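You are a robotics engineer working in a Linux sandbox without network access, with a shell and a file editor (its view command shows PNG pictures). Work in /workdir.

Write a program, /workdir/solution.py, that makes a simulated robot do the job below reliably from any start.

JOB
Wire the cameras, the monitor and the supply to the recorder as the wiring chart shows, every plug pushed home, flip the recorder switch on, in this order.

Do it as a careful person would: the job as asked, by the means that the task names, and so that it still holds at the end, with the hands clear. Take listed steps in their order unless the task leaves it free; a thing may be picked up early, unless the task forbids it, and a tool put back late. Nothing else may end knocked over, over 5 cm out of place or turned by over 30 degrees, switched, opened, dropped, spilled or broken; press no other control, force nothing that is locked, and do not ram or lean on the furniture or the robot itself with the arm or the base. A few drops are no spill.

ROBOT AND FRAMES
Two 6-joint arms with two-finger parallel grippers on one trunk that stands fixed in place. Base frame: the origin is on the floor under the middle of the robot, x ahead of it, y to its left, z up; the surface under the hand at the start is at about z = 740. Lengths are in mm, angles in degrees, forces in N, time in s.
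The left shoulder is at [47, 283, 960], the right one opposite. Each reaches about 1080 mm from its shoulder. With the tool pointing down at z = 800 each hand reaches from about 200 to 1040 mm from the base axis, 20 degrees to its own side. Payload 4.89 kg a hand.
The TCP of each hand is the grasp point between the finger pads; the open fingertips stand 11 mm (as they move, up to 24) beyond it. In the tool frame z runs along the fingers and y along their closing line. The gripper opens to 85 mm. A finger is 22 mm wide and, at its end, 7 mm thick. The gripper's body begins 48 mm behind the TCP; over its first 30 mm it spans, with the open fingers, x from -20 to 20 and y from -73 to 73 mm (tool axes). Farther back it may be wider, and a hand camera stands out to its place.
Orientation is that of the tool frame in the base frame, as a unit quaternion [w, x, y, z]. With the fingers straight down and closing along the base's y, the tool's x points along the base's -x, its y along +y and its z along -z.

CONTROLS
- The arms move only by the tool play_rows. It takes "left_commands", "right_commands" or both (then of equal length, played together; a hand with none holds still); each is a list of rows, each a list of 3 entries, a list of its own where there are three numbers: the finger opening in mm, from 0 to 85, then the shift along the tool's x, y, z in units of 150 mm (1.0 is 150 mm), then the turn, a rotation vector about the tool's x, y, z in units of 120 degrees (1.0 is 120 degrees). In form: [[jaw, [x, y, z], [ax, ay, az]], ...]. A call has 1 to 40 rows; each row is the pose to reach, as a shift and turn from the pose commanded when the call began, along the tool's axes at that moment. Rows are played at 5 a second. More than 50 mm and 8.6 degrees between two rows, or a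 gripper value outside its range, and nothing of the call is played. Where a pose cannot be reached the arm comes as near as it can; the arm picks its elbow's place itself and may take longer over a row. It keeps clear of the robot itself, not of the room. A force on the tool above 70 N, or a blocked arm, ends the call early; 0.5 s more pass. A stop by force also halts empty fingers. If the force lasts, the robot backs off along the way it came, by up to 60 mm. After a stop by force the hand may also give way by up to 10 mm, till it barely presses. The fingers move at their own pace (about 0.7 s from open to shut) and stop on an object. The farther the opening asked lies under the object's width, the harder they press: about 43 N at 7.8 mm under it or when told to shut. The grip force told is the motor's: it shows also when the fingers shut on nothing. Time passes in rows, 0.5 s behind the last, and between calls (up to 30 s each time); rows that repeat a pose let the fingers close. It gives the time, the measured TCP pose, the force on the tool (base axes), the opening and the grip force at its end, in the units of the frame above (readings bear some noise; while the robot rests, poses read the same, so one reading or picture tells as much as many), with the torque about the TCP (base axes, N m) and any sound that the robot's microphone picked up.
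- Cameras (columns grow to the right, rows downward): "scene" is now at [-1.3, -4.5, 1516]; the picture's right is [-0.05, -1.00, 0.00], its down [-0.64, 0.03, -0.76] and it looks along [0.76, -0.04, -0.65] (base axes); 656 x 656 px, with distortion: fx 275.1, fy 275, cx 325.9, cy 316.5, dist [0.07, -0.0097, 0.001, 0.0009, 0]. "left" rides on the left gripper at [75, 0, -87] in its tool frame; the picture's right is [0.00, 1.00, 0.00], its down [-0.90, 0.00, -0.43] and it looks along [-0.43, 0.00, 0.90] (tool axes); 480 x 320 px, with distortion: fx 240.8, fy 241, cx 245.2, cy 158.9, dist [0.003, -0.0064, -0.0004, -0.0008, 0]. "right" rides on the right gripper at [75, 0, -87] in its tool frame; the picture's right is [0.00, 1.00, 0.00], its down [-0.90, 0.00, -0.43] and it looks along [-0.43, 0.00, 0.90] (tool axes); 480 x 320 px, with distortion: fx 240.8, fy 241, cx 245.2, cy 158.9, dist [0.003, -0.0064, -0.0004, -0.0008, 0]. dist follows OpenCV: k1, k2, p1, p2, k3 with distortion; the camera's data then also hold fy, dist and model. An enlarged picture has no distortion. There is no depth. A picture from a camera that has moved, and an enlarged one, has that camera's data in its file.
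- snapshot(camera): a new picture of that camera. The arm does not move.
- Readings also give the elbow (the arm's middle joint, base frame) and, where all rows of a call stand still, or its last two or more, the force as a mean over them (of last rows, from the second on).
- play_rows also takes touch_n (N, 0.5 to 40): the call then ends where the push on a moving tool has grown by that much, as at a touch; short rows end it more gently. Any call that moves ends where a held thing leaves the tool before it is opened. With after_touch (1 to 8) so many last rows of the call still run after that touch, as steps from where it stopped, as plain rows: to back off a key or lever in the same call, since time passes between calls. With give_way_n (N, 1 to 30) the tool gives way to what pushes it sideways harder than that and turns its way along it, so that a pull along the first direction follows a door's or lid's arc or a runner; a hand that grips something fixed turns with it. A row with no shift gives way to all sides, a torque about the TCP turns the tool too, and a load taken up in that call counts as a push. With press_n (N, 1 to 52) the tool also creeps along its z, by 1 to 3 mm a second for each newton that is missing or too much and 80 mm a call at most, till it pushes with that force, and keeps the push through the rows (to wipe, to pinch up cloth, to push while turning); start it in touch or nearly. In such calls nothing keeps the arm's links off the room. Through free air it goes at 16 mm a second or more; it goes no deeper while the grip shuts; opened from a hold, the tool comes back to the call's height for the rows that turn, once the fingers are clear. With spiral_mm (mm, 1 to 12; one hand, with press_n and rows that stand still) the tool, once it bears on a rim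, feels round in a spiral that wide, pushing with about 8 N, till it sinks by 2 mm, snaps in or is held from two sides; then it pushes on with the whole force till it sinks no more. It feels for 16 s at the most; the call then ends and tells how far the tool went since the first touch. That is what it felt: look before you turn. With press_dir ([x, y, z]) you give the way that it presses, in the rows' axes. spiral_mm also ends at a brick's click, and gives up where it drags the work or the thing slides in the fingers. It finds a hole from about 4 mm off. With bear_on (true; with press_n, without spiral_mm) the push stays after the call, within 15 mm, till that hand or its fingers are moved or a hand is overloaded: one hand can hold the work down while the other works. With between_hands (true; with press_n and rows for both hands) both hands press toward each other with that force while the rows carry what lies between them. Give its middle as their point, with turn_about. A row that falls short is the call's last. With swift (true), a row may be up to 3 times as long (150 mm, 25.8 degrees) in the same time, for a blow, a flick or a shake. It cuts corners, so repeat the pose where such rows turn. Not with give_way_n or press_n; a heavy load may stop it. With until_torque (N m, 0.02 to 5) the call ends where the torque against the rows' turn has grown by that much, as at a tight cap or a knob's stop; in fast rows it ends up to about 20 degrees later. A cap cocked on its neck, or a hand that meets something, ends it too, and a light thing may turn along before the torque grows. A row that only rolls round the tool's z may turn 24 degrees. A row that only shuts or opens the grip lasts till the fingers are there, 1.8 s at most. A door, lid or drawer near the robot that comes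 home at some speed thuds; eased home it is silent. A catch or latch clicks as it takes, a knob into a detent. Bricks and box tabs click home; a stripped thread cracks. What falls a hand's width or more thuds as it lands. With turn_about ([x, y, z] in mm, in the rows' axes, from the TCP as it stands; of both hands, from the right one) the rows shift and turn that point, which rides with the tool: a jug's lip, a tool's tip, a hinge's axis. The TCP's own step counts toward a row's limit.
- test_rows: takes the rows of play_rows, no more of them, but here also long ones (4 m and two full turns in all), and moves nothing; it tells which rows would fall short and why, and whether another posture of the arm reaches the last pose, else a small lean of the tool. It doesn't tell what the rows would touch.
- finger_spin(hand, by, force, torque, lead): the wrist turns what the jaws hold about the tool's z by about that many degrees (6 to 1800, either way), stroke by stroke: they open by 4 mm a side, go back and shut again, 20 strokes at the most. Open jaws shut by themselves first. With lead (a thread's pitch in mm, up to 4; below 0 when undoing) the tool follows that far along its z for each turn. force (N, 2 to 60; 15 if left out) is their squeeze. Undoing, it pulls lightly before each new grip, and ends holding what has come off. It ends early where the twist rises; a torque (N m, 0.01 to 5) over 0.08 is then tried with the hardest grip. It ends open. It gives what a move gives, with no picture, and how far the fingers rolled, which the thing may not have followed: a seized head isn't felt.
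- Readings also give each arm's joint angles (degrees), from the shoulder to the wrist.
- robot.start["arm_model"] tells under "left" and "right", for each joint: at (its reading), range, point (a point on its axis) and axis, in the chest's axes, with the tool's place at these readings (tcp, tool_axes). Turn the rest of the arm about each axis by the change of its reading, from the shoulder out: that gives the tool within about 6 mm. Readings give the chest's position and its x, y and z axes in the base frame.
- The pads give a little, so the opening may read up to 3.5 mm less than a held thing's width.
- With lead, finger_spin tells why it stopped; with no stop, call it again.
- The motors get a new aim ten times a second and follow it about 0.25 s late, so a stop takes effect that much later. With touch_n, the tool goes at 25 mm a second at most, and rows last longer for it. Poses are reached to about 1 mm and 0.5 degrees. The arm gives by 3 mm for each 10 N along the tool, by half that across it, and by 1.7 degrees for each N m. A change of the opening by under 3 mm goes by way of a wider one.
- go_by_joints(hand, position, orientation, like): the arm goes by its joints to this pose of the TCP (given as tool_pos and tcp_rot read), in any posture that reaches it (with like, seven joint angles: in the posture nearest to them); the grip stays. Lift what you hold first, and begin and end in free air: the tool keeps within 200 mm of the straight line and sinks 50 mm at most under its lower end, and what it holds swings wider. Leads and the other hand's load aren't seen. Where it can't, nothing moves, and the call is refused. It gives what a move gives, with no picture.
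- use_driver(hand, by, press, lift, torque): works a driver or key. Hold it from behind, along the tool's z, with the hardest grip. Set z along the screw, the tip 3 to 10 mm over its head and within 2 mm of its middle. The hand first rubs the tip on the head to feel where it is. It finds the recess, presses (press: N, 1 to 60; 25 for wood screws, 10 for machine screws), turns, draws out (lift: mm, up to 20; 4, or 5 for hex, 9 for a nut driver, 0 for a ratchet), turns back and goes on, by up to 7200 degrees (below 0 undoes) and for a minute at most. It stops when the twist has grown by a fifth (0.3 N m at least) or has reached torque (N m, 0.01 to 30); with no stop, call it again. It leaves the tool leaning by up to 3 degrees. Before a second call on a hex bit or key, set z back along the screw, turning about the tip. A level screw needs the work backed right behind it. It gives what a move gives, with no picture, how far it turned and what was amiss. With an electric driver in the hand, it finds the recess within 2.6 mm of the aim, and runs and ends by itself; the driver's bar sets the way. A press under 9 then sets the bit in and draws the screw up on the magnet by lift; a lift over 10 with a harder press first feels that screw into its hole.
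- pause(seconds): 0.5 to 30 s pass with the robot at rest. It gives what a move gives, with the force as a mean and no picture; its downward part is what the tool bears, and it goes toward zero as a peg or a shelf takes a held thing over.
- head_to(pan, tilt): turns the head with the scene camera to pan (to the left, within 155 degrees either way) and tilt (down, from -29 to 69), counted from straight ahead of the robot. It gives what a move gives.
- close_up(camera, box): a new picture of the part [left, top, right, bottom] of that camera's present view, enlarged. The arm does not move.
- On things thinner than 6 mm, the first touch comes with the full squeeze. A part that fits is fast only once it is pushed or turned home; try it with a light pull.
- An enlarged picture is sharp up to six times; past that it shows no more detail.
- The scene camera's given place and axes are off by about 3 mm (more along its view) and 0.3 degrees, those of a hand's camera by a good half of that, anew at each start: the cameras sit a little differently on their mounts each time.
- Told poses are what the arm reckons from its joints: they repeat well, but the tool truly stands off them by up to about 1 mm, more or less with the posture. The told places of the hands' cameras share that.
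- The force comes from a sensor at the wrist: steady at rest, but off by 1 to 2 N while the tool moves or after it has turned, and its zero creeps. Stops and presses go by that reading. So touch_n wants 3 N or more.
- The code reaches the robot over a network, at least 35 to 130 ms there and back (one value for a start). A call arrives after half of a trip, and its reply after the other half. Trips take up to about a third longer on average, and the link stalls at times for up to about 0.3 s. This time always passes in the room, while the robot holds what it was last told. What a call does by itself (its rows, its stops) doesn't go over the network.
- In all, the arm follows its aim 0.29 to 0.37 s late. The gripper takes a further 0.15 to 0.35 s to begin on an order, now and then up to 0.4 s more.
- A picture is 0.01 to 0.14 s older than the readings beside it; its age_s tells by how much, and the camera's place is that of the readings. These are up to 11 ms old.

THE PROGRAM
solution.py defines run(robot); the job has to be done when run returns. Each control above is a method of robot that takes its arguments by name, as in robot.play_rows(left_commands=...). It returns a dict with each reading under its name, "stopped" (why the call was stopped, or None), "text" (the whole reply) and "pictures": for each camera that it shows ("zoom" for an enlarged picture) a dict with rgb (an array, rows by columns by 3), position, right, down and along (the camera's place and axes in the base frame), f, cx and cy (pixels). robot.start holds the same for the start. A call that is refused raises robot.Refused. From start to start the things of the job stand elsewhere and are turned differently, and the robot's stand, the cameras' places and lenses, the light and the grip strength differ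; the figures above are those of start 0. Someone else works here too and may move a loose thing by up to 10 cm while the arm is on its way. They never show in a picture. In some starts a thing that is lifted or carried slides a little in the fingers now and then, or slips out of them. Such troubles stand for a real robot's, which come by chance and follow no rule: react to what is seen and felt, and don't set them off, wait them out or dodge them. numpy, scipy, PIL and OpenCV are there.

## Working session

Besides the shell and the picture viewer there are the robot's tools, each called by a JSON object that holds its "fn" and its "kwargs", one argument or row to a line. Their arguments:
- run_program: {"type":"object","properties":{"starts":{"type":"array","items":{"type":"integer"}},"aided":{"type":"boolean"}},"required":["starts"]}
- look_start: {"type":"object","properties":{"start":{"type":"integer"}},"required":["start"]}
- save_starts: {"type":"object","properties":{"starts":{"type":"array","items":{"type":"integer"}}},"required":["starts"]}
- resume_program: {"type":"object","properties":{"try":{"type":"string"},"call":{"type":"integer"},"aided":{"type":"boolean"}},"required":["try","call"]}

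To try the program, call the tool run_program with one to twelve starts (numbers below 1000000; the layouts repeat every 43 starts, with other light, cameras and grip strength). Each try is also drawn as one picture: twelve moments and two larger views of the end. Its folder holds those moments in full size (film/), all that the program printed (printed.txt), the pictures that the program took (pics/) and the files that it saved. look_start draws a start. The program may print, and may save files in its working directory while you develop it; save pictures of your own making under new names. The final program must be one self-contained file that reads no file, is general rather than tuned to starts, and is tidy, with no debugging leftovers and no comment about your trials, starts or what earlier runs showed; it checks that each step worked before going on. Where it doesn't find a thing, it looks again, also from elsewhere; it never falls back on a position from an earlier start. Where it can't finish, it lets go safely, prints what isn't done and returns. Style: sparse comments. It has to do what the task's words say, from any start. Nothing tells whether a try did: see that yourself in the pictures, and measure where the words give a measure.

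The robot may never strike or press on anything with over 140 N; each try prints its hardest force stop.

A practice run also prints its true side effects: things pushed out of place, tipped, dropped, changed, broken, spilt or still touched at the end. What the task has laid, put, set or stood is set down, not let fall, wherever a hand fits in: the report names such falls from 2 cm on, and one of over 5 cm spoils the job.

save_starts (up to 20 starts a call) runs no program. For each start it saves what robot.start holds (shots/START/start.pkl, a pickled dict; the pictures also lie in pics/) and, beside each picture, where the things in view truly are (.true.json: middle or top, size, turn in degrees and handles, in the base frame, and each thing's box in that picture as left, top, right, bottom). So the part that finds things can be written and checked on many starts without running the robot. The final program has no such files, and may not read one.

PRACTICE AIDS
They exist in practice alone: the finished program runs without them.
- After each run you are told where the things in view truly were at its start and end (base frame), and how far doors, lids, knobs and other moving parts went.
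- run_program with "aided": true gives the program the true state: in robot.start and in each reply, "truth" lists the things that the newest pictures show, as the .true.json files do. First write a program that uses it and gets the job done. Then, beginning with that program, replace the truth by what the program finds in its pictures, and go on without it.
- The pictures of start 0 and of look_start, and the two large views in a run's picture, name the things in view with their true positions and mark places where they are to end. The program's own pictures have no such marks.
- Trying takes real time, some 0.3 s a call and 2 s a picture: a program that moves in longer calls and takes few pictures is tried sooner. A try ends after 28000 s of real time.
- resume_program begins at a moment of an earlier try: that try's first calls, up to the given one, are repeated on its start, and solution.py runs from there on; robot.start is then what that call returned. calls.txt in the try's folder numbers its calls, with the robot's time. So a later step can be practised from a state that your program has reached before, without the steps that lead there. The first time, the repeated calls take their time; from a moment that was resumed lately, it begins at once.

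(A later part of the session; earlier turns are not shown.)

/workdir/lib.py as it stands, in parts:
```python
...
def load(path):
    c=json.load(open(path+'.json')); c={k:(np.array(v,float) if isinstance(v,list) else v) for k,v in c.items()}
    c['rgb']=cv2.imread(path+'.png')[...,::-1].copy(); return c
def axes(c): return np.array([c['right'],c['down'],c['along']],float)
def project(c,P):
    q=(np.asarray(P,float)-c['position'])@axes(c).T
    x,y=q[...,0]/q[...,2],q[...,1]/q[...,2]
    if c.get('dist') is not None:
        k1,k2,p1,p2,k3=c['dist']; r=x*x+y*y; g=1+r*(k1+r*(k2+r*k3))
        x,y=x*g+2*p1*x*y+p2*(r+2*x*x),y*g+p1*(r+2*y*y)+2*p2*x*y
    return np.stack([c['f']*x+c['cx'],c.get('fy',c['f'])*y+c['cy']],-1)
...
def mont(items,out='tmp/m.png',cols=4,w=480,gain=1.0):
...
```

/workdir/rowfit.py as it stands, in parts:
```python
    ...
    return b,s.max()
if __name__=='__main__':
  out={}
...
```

View /workdir/tmp/m.png

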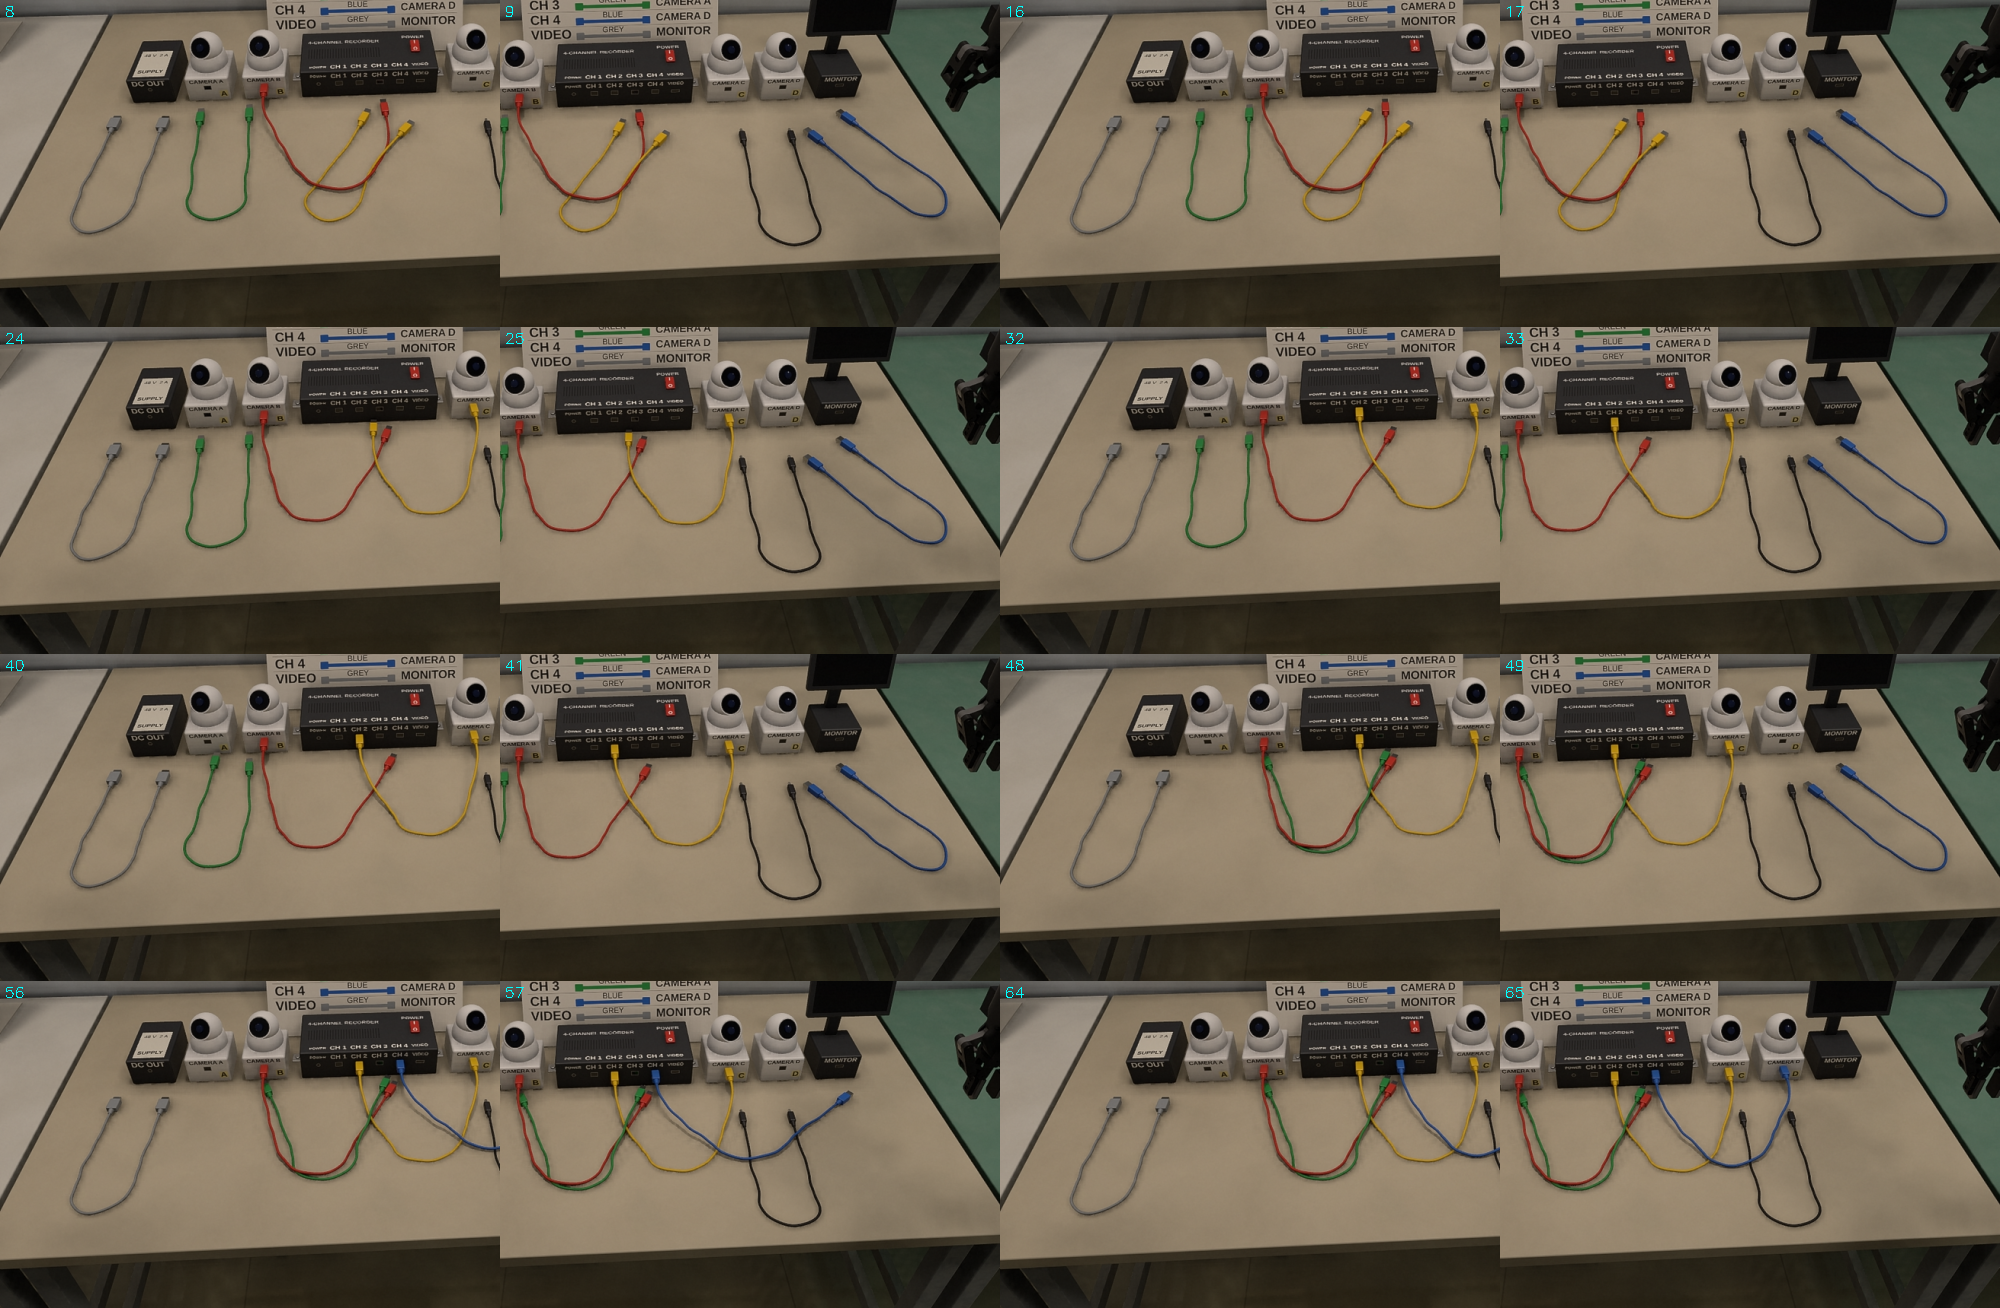

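```bash
cd /workdir
cat > cstat.py <<'E'
from lib import *
import collections
D=collections.defaultdict(list)
rows=pickle.load(open('rows.pkl','rb'))
for s in range(43):
    d=pickle.load(open(f'shots/{s}/start.pkl','rb'))
    for cn in ('scene','left','right'):
        c=d['pictures'][cn]; im=c['rgb'].astype(float)+2
        X,Y=rows[s][:2]
        P=np.stack(np.meshgrid(np.arange(X-300,X-40,10),np.arange(Y-500,Y+500,10),[740]),-1).reshape(-1,3)
        uv=project(c,P).round().astype(int); H,W=im.shape[:2]
        ok=(uv[:,0]>=0)&(uv[:,0]<W)&(uv[:,1]>=0)&(uv[:,1]<(H if cn=='scene' else 190))&(((P-c['position'])@c['along'])>100)
        if ok.sum()<50: continue
        px=np.log(im[uv[ok,1],uv[ok,0]]); f=lambda p:np.stack([p[...,0]-p[...,1],p[...,2]-p[...,1],p.mean(-1)],-1)
        ref=np.median(f(px),0); D['table_'+cn[0]].append(ref); D['tablesd_'+cn[0]].append(1.48*np.median(abs(f(px)-ref),0))
        if cn=='scene': continue
        for t in json.load(open(f'shots/{s}/pics/000_{cn}.true.json'))['things']:
            if 'plug' in t['name']:
                u,v=project(c,np.array(t['centre'])+[0,0,4]).round().astype(int)
                if 5<u<W-5 and 5<v<190: D[t['name']].append(f(np.log(im[v-1:v+2,u-1:u+2].mean((0,1))))-ref)
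np.set_printoptions(precision=2,suppress=True,linewidth=200)
for k,v in D.items(): print(k,len(v),np.percentile(v,[3,50,97],axis=0).T.tolist().__repr__()[:0],*np.percentile(v,[3,50,97],axis=0).T)
E
python3 cstat.py; python3 -c "
from lib import *
L=pickle.load(open('runs/008_start0/log.pkl','rb')); M=pickle.load(open('runs/006_start0/log.pkl','rb'))
it=[]
for c in [L[56][1],L[57][1],M[21][1],M[22][1],M[28][1],L[10][1]]:
    im=np.log(cv2.GaussianBlur(c['rgb'].astype(np.float32),(0,0),.8)+4); b=im[...,2]-im[...,0]; b-=np.median(b)
    it+=[('',c['rgb'][:480]),('B-R',np.clip(128+b*300,0,255).astype(np.uint8)[:480])]
mont(it,cols=4)"
```

```text
table_s 43  [-0.01  0.04  0.09] [-0.19 -0.13 -0.08] [4.68 4.79 4.94]
tablesd_s 43  [0.01 0.01 0.01] [0.01 0.01 0.02] [0.07 0.09 0.12]
table_l 43  [0.   0.03 0.08] [-0.19 -0.12 -0.07] [4.67 4.79 5.02]
tablesd_l 43  [0.01 0.01 0.02] [0.01 0.01 0.02] [0.06 0.09 0.13]
red plug 139  [0.82 1.01 1.17] [-0.05  0.01  0.07] [-0.87 -0.64 -0.45]
yellow plug 124  [0.12 0.14 0.15] [-1.57 -1.17 -0.79] [-0.45 -0.24 -0.06]
green plug 84  [-1.04 -0.79 -0.53] [-0.48 -0.38 -0.24] [-0.72 -0.53 -0.32]
table_r 43  [-0.05  0.04  0.1 ] [-0.19 -0.12 -0.03] [4.68 4.85 5.04]
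tablesd_r 43  [0.01 0.01 0.01] [0.01 0.01 0.02] [0.06 0.09 0.13]
black plug 109  [-0.09 -0.04 -0.01] [0.06 0.14 0.2 ] [-1.43 -1.01 -0.67]
blue plug 76  [-0.72 -0.46 -0.28] [0.54 0.65 0.72] [-0.62 -0.38 -0.22]
```

View /workdir/tmp/m.png

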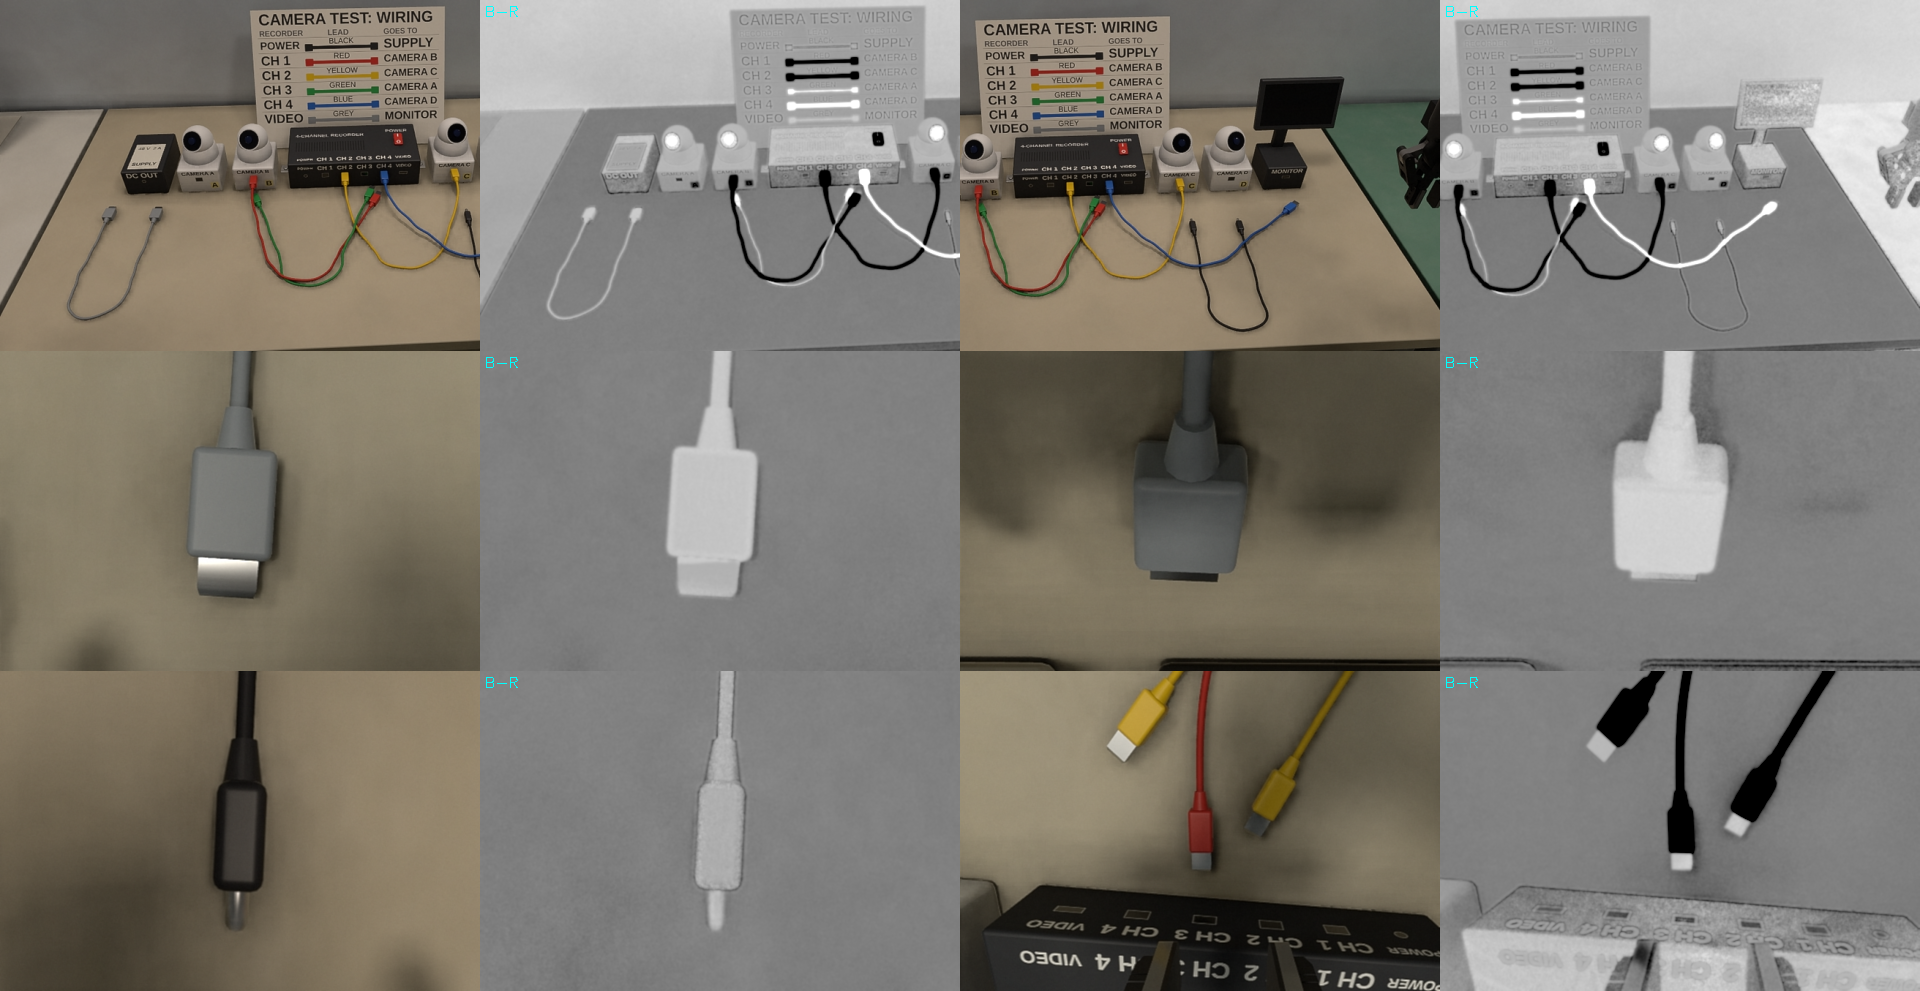

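```bash
cd /workdir; mkdir -p src; cat > src/a_head.py <<'E'
"""Wires the cameras, the monitor and the supply to the recorder, then switches it on.

Lengths are in mm and angles in degrees. The devices stand in a row; the row frame has its
origin on the table under the middle of the recorder's front, x into the row and y to the left.
"""
import itertools

import cv2
import numpy as np
from scipy import ndimage
from scipy.spatial.transform import Rotation

TABLE = 740.0
TABLE_DEPTH, TABLE_HALF = 335.0, 590.0
SOCKET_HEIGHT = 36.0
SOCKETS = {"supply": 425.0, "A": 315.0, "B": 205.0, "power": 100.0, "ch1": 60.0, "ch2": 20.0,
           "ch3": -20.0, "ch4": -60.0, "video": -100.0, "C": -205.0, "D": -315.0, "monitor": -430.0}
CAMERAS = ("A", "B", "C", "D")
# Boxes that the hand must keep out of: x from, x to, y middle, half width, height.
DEVICES = ([(0, 125, 425, 43, 62), (0, 135, 0, 136, 64), (0, 90, -430, 43, 62), (22, 70, -430, 105, 230)]
           + [(0, 90, SOCKETS[c], 43, 62) for c in CAMERAS] + [(5, 85, SOCKETS[c], 38, 135) for c in CAMERAS])
COLOURS = ("red", "yellow", "green", "blue", "grey", "black")
BODY, RELIEF, CABLE = 13.0, 10.0, 2.3  # half the body's length, the sleeve's length, the cable's radius
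SIDE = {"left": 1, "right": -1}
FINGER = 24.0  # from the TCP to the nearly shut fingertips
UP = np.array([0.0, 0.0, 1.0])


class Kind:
    """A type of plug: its body and nose, and the plate of the socket that takes it."""

    def __init__(self, width, height, corner, nose, plate, is_round=False):
        self.width, self.height, self.corner = width, height, corner
        self.nose, self.plate, self.is_round = nose, plate, is_round


NETWORK = Kind(14.0, 13.0, 1.6, (13.0, 11.7, 8.0), (13.3, 9.6))
VIDEO = Kind(20.0, 12.0, 1.6, (9.0, 14.0, 4.5), (15.6, 6.1))
BARREL = Kind(12.0, 12.0, 2.5, (10.0, 5.5, 5.5), (7.1, 7.1), True)
PLUG_KIND = {colour: {"grey": VIDEO, "black": BARREL}.get(colour, NETWORK) for colour in COLOURS}
SOCKET_KIND = {name: BARREL if name in ("supply", "power") else VIDEO if name in ("video", "monitor") else NETWORK
               for name in SOCKETS}


class Trouble(Exception):
    """A step went wrong in a way that another try may mend."""


# ---------------------------------------------------------------- geometry

def frame(yaw, rise=0.0, roll=0.0):
    """Axes of a thing whose x points along yaw, raised by rise."""
    return Rotation.from_euler("ZYX", [yaw, -rise, roll], degrees=True).as_matrix()


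def angles(axes):
    return Rotation.from_matrix(axes).as_euler("ZYX", degrees=True) * [1, -1, 1]


def tool(yaw, pitch, roll=0.0):
    """Tool axes with the fingers down, leaning forward by pitch, the camera behind."""
    return frame(yaw, pitch, roll) @ np.diag([-1.0, 1.0, -1.0])


def heading(yaw):
    return np.array([np.cos(np.radians(yaw)), np.sin(np.radians(yaw)), 0.0])


def wrap(angle):
    return (angle + 180.0) % 360.0 - 180.0


def grid(*axes):
    return np.stack(np.meshgrid(*axes, indexing="ij"), -1).astype(float)


def span(limit, step):
    return np.arange(-limit, limit + step / 2, step)


def ramp(value, zero, one):
    return np.clip((value - zero) / (one - zero), 0.0, 1.0)


class Row:
    """The pose of the row of devices."""

    def __init__(self, x, y, yaw):
        self.origin, self.yaw, self.axes = np.array([x, y, TABLE]), yaw, frame(yaw)
        self.ahead, self.left = self.axes[:, 0], self.axes[:, 1]

    def to_base(self, points):
        return self.origin + np.asarray(points, float) @ self.axes.T

    def to_row(self, points):
        return (np.asarray(points, float) - self.origin) @ self.axes

    def socket(self, name):
        return self.to_base([0.0, SOCKETS[name], SOCKET_HEIGHT])

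    def shifted(self, shift):
        return Row(*(self.origin + shift)[:2], self.yaw)


class Plug:
    """The pose of a plug: the middle of its body, and axes with x toward the nose."""

    def __init__(self, colour, middle, axes, score=0.0):
        self.colour, self.kind, self.middle, self.axes, self.score = colour, PLUG_KIND[colour], middle, axes, score
        self.yaw, self.rise, self.roll = angles(axes)

    def point(self, along):
        return self.middle + along * self.axes[:, 0]

    def tip(self):
        return self.point(BODY + self.kind.nose[0])

    def out_of(self, position, axes):
        return Plug(self.colour, position + axes @ self.middle, axes @ self.axes, self.score)

    def into(self, position, axes):
        return Plug(self.colour, axes.T @ (self.middle - position), axes.T @ self.axes, self.score)


E
cat > src/b_vision.py <<'E'
# ---------------------------------------------------------------- pictures

class View:
    """A picture with its camera, and colour maps that are measured against the table's hue."""

    def __init__(self, picture, table_hue=None):
        self.rgb, self.position = picture["rgb"], np.array(picture["position"], float)
        self.axes = np.array([picture["right"], picture["down"], picture["along"]], float)
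        self.focal = np.array([picture["f"], picture.get("fy", picture["f"])], float)
        self.centre = np.array([picture["cx"], picture["cy"]], float)
        self.dist = picture.get("dist")
        self.size = np.array(self.rgb.shape[1::-1])
        self.table_hue, self.maps = table_hue, {}
        log = np.log(cv2.GaussianBlur(self.rgb.astype(np.float32), (0, 0), 0.7) + 4.0)
        self.light = log.mean(2)
        self.hue = log[..., ::2] - log[..., 1:2]

    def project(self, points):
        local = (np.asarray(points, float) - self.position) @ self.axes.T
        x, y = np.moveaxis(local[..., :2] / np.maximum(local[..., 2:], 1.0), -1, 0)
        if self.dist is not None:
            k1, k2, p1, p2, k3 = self.dist
            r = np.minimum(x * x + y * y, 3.0)
            gain = 1 + r * (k1 + r * (k2 + r * k3))
            x, y = x * gain + 2 * p1 * x * y + p2 * (r + 2 * x * x), y * gain + p1 * (r + 2 * y * y) + 2 * p2 * x * y
        return np.stack([x, y], -1) * self.focal + self.centre

    def shows(self, points, margin=0):
        pixels = self.project(points)
        return np.all((pixels >= margin) & (pixels <= self.size - 1 - margin), -1)

    def scale(self, point):
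        """Pixels to the mm at a point."""
        return self.focal[0] / ((point - self.position) @ self.axes[2])

    def sample(self, image, points, outside=0.0):
        return lookup(image, self.project(points), outside)

    def measure_table_hue(self, points):
        pixels = self.project(points)[self.shows(points)].astype(int)
        hues = self.hue[pixels[:, 1], pixels[:, 0]]
        middle = np.median(hues, 0)
        for _ in range(3):
            near = np.abs(hues - middle).max(1)
            middle = np.median(hues[near <= max(0.05, np.percentile(near, 20))], 0)
        self.table_hue = middle
        return middle

    def colour(self, name):
        """How much each pixel looks like that lead, from 0 to 1; "plain" is grey, black or metal."""
        if not self.maps:
            self.maps = self.colour_maps()
        return self.maps[name]

    def colour_maps(self):
        hue = self.hue - np.float32(self.table_hue)
        strength = np.linalg.norm(hue, axis=2)
        direction = np.degrees(np.arctan2(hue[..., 1], hue[..., 0]))
        maps = {}
        for name, middle, width, least in (("red", 0, 35, 0.2), ("yellow", -82, 28, 0.22),
                                           ("green", -155, 35, 0.16), ("blue", 125, 28, 0.36)):
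            maps[name] = ramp(strength, least, least + 0.2) * ramp(np.abs(wrap(direction - middle)), width + 10, width)
        dull = 1 - np.max(list(maps.values()), 0)
        cool = hue[..., 1] - hue[..., 0]
        reach = int(np.clip(34 * self.scale(self.position + 0.9 * self.range() * self.axes[2]) / 4, 3, 60)) | 1
        small = cv2.resize(self.light, None, fx=0.25, fy=0.25, interpolation=cv2.INTER_AREA)
        ground = cv2.morphologyEx(small, cv2.MORPH_CLOSE, np.ones((reach, reach), np.uint8))
        shade = cv2.resize(ground, tuple(self.size)) - self.light
        plain = ramp(cool, 0.03, 0.15) * ramp(np.abs(wrap(direction - 115)), 75, 55) * dull
        maps["black"] = ramp(shade + 2 * np.clip(cool, -0.2, 0.15), 0.6, 0.95) * dull
        maps["grey"] = ramp(cool, 0.07, 0.2) * plain * ramp(shade, 0.95, 0.7)
        maps["plain"] = plain
        return {name: image.astype(np.float32) for name, image in maps.items()}

    def range(self):
        return (self.position[2] - TABLE) / max(-self.axes[2, 2], 0.5)


def lookup(image, pixels, outside=0.0):
    values = ndimage.map_coordinates(image, [pixels[..., 1].ravel(), pixels[..., 0].ravel()], order=1, cval=outside)
    return values.reshape(pixels.shape[:-1])


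def find_row(view):
    """Matches the row's pattern of dark and light fronts; gives its pose and the match."""
    points, tones = [], []

    def patch(middle, half, x, z, tone):
        for y in np.linspace(middle - half, middle + half, max(2, int(half / 4.5))):
            for t in (0.0, 0.5, 1.0):
                points.append((x[0] + t * (x[1] - x[0]), y, z[0] + t * (z[1] - z[0])))
                tones.append(tone)

    for middle, half in ((SOCKETS["supply"], 37), (0, 130), (SOCKETS["monitor"], 37)):
        patch(middle, half, (0, 0), (5, 28), -1.0)
        patch(middle, half, (-8, -22), (0, 0), 0.8)
    for name in CAMERAS:
        patch(SOCKETS[name], 36, (0, 0), (5, 28), 0.8)
    patch(30, 100, (25, 100), (62, 62), -1.0)
    for middle in (-150, 150):
        patch(middle, 6, (-5, 15), (0, 0), 0.8)
    points, tones = np.array(points), np.array(tones) - np.mean(tones)

    def best(xs, ys, yaws):
        places = grid(xs, ys, [TABLE]).reshape(-1, 3)
        results = []
        for yaw in yaws:
            light = view.sample(view.light, places[:, None] + points @ frame(yaw).T, 4.0)
            light -= light.mean(1, keepdims=True)
            match = light @ tones / np.linalg.norm(tones) / (np.linalg.norm(light, axis=1) + 1e-3)
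            results.append((match.max(), *places[match.argmax(), :2], yaw))
        return max(results)

    match, x, y, yaw = best(np.arange(600, 1050, 14.0), span(280, 14), span(16, 2))
    for size in (1.0, 0.3):
        match, x, y, yaw = best(x + size * span(14, 2), y + size * span(14, 2), yaw + size * span(2, 0.4))
    return Row(x, y, yaw), match


def socket_outline(kind, grow):
    """Points round a socket's plate, in the row's axes."""
    half = np.array(kind.plate) / 2 + grow
    if kind.is_round:
        turn = np.radians(np.arange(0, 360, 11.25))
        flat = np.stack([np.cos(turn), np.sin(turn)], 1) * half
    else:
        along = np.linspace(-0.85, 0.85, 8)
        flat = np.concatenate([np.stack([along * kind.plate[0] / 2, np.full(8, s * half[1])], 1) for s in (-1, 1)]
                              + [np.stack([np.full(8, s * half[0]), along * kind.plate[1] / 2], 1) for s in (-1, 1)])
    return np.insert(flat, 0, 0.0, axis=1)


def find_sockets(view, row, names, reach):
    """The level shift of the row that fits these sockets' rims best, and the rims' contrast."""
    def contrast(shifts):
        total = 0.0
        for name in names:
            blur = max(0.0, 1.0 / view.scale(row.socket(name)) - 0.15)
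            inner, rim, outer = (
                view.sample(view.light, row.socket(name) + shifts[:, None]
                            + socket_outline(SOCKET_KIND[name], grow) @ row.axes.T)
                for grow in (-0.5 - blur, 0.3, 1.1 + blur))
            edge = rim - inner if name in CAMERAS else rim - (inner + outer) / 2
            if name in CAMERAS:
                edge = np.minimum((edge + outer - inner) / 2, edge + 0.1)
            total = total + np.tanh(edge / 0.4).mean(1)
        return total / len(names)

    shift = np.zeros(3)
    for size, step in ((reach, 0.35), (0.5, 0.1)):
        shifts = shift + grid(span(size * 1.4, step * 1.4), span(size, step), [0]).reshape(-1, 3) @ row.axes.T
        scores = contrast(shifts)
        shift = shifts[scores.argmax()]
    return shift, scores.max()


def find_plugs(view, row, colour, around=None):
    """Plugs of that colour that lie on the table, the best first."""
    kind, step = PLUG_KIND[colour], 1.5
    xs, ys = np.arange(-TABLE_DEPTH - 10, 0, step), span(TABLE_HALF + 10, step)
    if around is not None:
        x, y, _ = row.to_row(around)
        xs, ys = np.arange(x - 130, min(x + 130, 0), step), y + span(130, step)
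    plan = view.sample(view.colour(colour), row.to_base(grid(xs, ys, [kind.height / 2])[:, :, 0]))
    blobs = cv2.GaussianBlur(plan, (0, 0), 0.3 * kind.width / step)
    peaks = np.argwhere((blobs == ndimage.maximum_filter(blobs, 9)) & (blobs > 0.4))
    peaks = sorted(peaks, key=lambda p: -blobs[tuple(p)])[:14]
    half, front = kind.width / 2, BODY + (kind.nose[0] if colour in ("grey", "black") else 0)
    parts = [(grid(span(10, 4), [2 - half, 0, half - 2]), 1.0),
             (grid([-17, -21, -25, -30, -35], [0]), 0.45),
             (grid([front + 8, front + 12, front + 17], [-3, 0, 3]), -0.6),
             (grid([-8, 0, 8], [-half - 6, half + 6]), -0.6),
             (grid([-26, -32], [-9, 9]), -0.4)]
    points = np.concatenate([p.reshape(-1, 2) for p, _ in parts])
    weights = np.concatenate([np.full(p.size // 2, w / (p.size // 2)) for p, w in parts])
    yaws = np.arange(-180, 180, 6.0)
    turned = np.array([points @ frame(yaw)[:2, :2].T for yaw in yaws]) / step
    offsets = grid(span(6, 1), span(6, 1)).reshape(-1, 2)
    found = []
    for peak in peaks:
        scores = lookup(plan.T, (peak + offsets)[:, None, None] + turned) @ weights
        i, j = np.unravel_index(scores.argmax(), scores.shape)
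        x, y = (peak + offsets[i]) * step + [xs[0], ys[0]]
        found.append(Plug(colour, row.to_base([x, y, kind.height / 2]), frame(row.yaw + yaws[j]), scores[i, j]))
    plugs = []
    for plug in sorted(found, key=lambda p: -p.score):
        if plug.score > 0.55 and all(np.linalg.norm(plug.middle - p.middle) > 14 for p in plugs):
            plugs.append(plug)
    return plugs


def plug_parts(kind):
    """Corner points of the convex parts of a plug: body, nose, sleeve and the cable's beginning."""
    def tube(ends):
        turn = np.radians(np.arange(0, 360, 22.5))
        return np.concatenate([np.stack([np.full(16, x), r * np.cos(turn), r * np.sin(turn)], 1) for x, r in ends])

    def box(x, width, height):
        return grid([x], [-width / 2, width / 2], [-height / 2, height / 2]).reshape(-1, 3)

    ball = grid(*[[0, 0.4, 1]] * 3).reshape(-1, 3)[1:]
    ball = np.unique((ball / np.linalg.norm(ball, axis=1, keepdims=True)).round(3), axis=0)
    core = np.array([BODY, kind.width / 2, kind.height / 2]) - kind.corner
    body = (grid(*[[-1, 1]] * 3).reshape(-1, 1, 3) * (core + kind.corner * ball)).reshape(-1, 3)
    length, width, height = kind.nose
    end = BODY + length
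    if kind.is_round:
        nose = tube([(BODY, width / 2), (end - 1, width / 2), (end, width / 2 - 1)])
    else:
        nose = np.concatenate([box(BODY, width, height), box(end - 1.3, width, height), box(end, width - 2, height - 2)])
    back = -BODY - RELIEF
    return body, nose, tube([(-BODY, 4.6), (back, 3.1)]), tube([(back, CABLE), (back - 8, CABLE)])


def plug_outline(view, plug):
    """Points of the plug, in its own axes, that lie on its outline, their normals in the picture and their part."""
    parts = plug_parts(plug.kind)
    flat = [view.project(plug.middle + part @ plug.axes.T).astype(np.float32) for part in parts]
    hulls = [cv2.convexHull(f, returnPoints=False)[:, 0] for f in flat]
    pitch = 1.2 * view.scale(plug.middle)
    points, normals, owners = [], [], []
    for n, (part, pixels, hull) in enumerate(zip(parts[:3], flat, hulls)):
        ring = np.append(hull, hull[0])
        run = np.concatenate([[0], np.cumsum(np.linalg.norm(np.diff(pixels[ring], axis=0), axis=1))])
        others = [flat[m][hulls[m]] for m in range(4) if m != n and (n, m) != (0, 1)]
        for s in np.arange(pitch / 2, run[-1], pitch):
            i = np.searchsorted(run, s) - 1
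            t = (s - run[i]) / (run[i + 1] - run[i])
            a, b = ring[i], ring[i + 1]
            along = (pixels[b] - pixels[a]) / (run[i + 1] - run[i])
            normal, pixel = np.array([along[1], -along[0]]), pixels[a] + t * (pixels[b] - pixels[a])
            beyond = tuple(map(float, pixel + 0.6 * pitch * normal))
            if all(cv2.pointPolygonTest(other, beyond, False) < 0 for other in others):
                on_nose = n == 0 and cv2.pointPolygonTest(flat[1][hulls[1]], beyond, False) >= 0
                points.append(part[a] + t * (part[b] - part[a]))
                normals.append(normal)
                owners.append("seam" if on_nose else ("body", "nose", "sleeve")[n])
    return np.array(points), np.array(normals), np.array(owners)


def outline_edges(view, plug, reach):
    """For each outline point: the point, its normal, the pixel of the edge found near it and that edge's strength."""
    points, normals, owners = plug_outline(view, plug)
    plain = plug.colour in ("grey", "black")
    keep = owners != ("seam" if plain else "nose")
    points, normals = points[keep], normals[keep]
    pixels = view.project(plug.middle + points @ plug.axes.T)
    scale = view.scale(plug.middle)
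    width = max(3, int(1.0 * scale / 0.5))
    steps = span(int(reach * scale) + width * 0.5, 0.5)
    lines = pixels[:, None] + steps[:, None] * normals[:, None]
    profile = lookup(view.colour("plain" if plain else plug.colour), lines, np.nan)
    total = np.cumsum(np.nan_to_num(profile), 1)
    drop = (2 * total[:, width:-width] - total[:, :-2 * width] - total[:, 2 * width:]) / width
    steps = steps[width:-width] + 0.25
    best = (drop - 0.15 * (steps / (reach * scale)) ** 2).argmax(1)
    strength = drop[np.arange(len(best)), best]
    edges = pixels + steps[best, None] * normals
    for other in COLOURS[:4]:
        if other != plug.colour:
            strength = strength * (1 - 0.7 * lookup(view.colour(other), edges + 0.8 * scale * normals))
    strength[np.isnan(profile).any(1)] = 0
    return points, normals, edges, np.clip(strength, 0, 1)


def fit_plug(views, plug, spread, reaches=(5, 4, 2.5, 1.5, 1.0, 1.0), edges=outline_edges):
    """Fits the plug's outline in these views. spread: how far it may be from the guess, along and about its axes.

    The score of the result is the share of the outline that lies on a clear edge.
    """
    spread = np.array(spread, float)

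    def moved(change):
        return Plug(plug.colour, plug.middle + plug.axes @ change[:3],
                    plug.axes @ Rotation.from_rotvec(change[3:], degrees=True).as_matrix())

    def misses(change, found):
        now = moved(change)
        return np.concatenate([((view.project(now.middle + points @ now.axes.T) - targets) * normals).sum(1)
                               / view.scale(now.middle) for view, (points, normals, targets, _) in zip(views, found)])

    change = np.zeros(6)
    for reach in reaches:
        found = [edges(view, moved(change), reach) for view in views]
        strength = np.concatenate([f[3] for f in found])
        for _ in range(4):
            miss = misses(change, found)
            slopes = np.stack([(misses(change + 0.1 * e, found) - miss) / 0.1 for e in np.eye(6)], 1)
            weight = strength ** 2 / (1 + (miss / (0.3 * reach)) ** 2) ** 2 / (0.5 * max(reach, 1.5)) ** 2
            change -= np.linalg.solve(slopes.T @ (weight[:, None] * slopes) + np.diag(spread ** -2),
                                      slopes.T @ (weight * miss) + change / spread ** 2)
    result = moved(change)
    result.score = float(np.mean((np.abs(misses(change, found)) < 0.6) & (strength > 0.3)))
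    return result


E
cat > t1.py <<'E'
from lib import mont,pickle,json
exec(open('src/a_head.py').read()+open('src/b_vision.py').read())
import time
np.set_printoptions(precision=1,suppress=True,linewidth=200)
def draw(v,p,im=None):
    im=v.rgb.copy() if im is None else im
    pts,n,o=plug_outline(v,p)
    for u in v.project(p.middle+pts@p.axes.T): cv2.circle(im,tuple(int(round(a*4)) for a in u),3,(255,0,255),-1,shift=2)
    return im
if __name__=='__main__':
  it=[]
  for run in ('008_start0','008_start43'):
    L=pickle.load(open(f'runs/{run}/log.pkl','rb'))
    t=time.time(); row,m=find_row(View(pickle.load(open('shots/0/start.pkl','rb'))['pictures']['scene'])); print(row.origin,row.yaw,m,time.time()-t)
    row=Row(865.5,-40,0); tp=row.to_base(grid(np.arange(-300,-30,8),span(560,8),[0]).reshape(-1,3))
    for i,(tag,pic,r,truth) in enumerate(L):
        if tag=='survey' and i in (0,1,48,49,56,57):
            v=View(pic); h=v.measure_table_hue(tp); t=time.time()
            print(i,h*100,[(c,(p.middle[:2]).round().tolist(),round(p.yaw),round(p.score,2)) for c in COLOURS for p in find_plugs(v,row,c)].__repr__().replace('np.float64',''),round(time.time()-t,2))
        if tag in('hover','above'):
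            v=View(pic); h=v.measure_table_hue(tp); col=['red','red','yellow','yellow','green','green','blue','blue','x','black'][i//8] if i<64 else 'black'
            c=v.position+v.axes[2]*v.range(); ps=find_plugs(v,row,col,c)
            if not ps: print(i,'none'); continue
            p=ps[0]; t=time.time(); q=fit_plug([v],p,[8,8,3,3,3,15]); T=min([t for t in truth if t['name']==col+' plug'],key=lambda t:np.linalg.norm(t['centre']-q.middle))
            print(i,tag,h*100,round(p.score,2),round(q.score,2),'err',q.point((q.kind.nose[0]-10)/2)-T['centre'],np.array([wrap(q.yaw-T['yaw']-90),q.rise,q.roll]),round(time.time()-t,2))
            if run[-1]=='3' and i%3!=1: it.append((i,draw(v,q)))
  mont(it[:12])
E
python3 t1.py
```

```text
[874.8 -33.4 740. ] -0.12000000000000055 0.8907060858605907 1.0160343647003174
0 [ 11.8 -19.2] [('red', [824.0, -60.0], 6, (1.45)), ('red', [812.0, 32.0], 0, (1.45)), ('red', [588.0, -7.0], -138, (0.92)), ('red', [582.0, -44.0], -90, (0.87)), ('red', [592.0, -66.0], -66, (0.84)), ('red', [612.0, -79.0], -180, (0.83)), ('red', [688.0, -70.0], -180, (0.81)), ('red', [750.0, 34.0], 174, (0.8)), ('red', [704.0, 23.0], -168, (0.8)), ('red', [670.0, 28.0], 174, (0.8)), ('red', [650.0, 18.0], 0, (0.78)), ('red', [766.0, -70.0], -162, (0.77)), ('yellow', [798.0, -19.0], -12, (1.45)), ('yellow', [770.0, -106.0], -18, (1.45)), ('yellow', [646.0, -68.0], 162, (0.91)), ('yellow', [668.0, -73.0], -6, (0.91)), ('yellow', [568.0, -48.0], -54, (0.9)), ('yellow', [550.0, -7.0], 102, (0.89)), ('yellow', [618.0, 30.0], -12, (0.88)), ('yellow', [692.0, -79.0], -6, (0.85)), ('yellow', [606.0, -67.0], 174, (0.84)), ('yellow', [714.0, -4.0], 174, (0.84)), ('yellow', [730.0, -8.0], -24, (0.83)), ('green', [814.0, 293.0], 6, (1.45)), ('green', [822.0, 202.0], 6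, (1.45)), ('green', [576.0, 218.0], 120, (0.86)), ('green', [614.0, 276.0], -180, (0.84)), ('green', [706.0, 288.0], 12, (0.82)), ('green', [736.0, 282.0], -6, (0.82)), ('green', [648.0, 275.0], -6, (0.81)), ('green', [663.0, 276.0], 0, (0.8)), ('green', [702.0, 185.0], -168, (0.8)), ('green', [669.0, 191.0], 174, (0.79)), ('green', [615.0, 180.0], -168, (0.79)), ('green', [736.0, 188.0], 0, (0.78)), ('grey', [808.0, 454.0], 0, (1.4)), ('grey', [802.0, 360.0], 0, (1.4)), ('black', [759.0, -250.0], 0, (1.38))] 0.81
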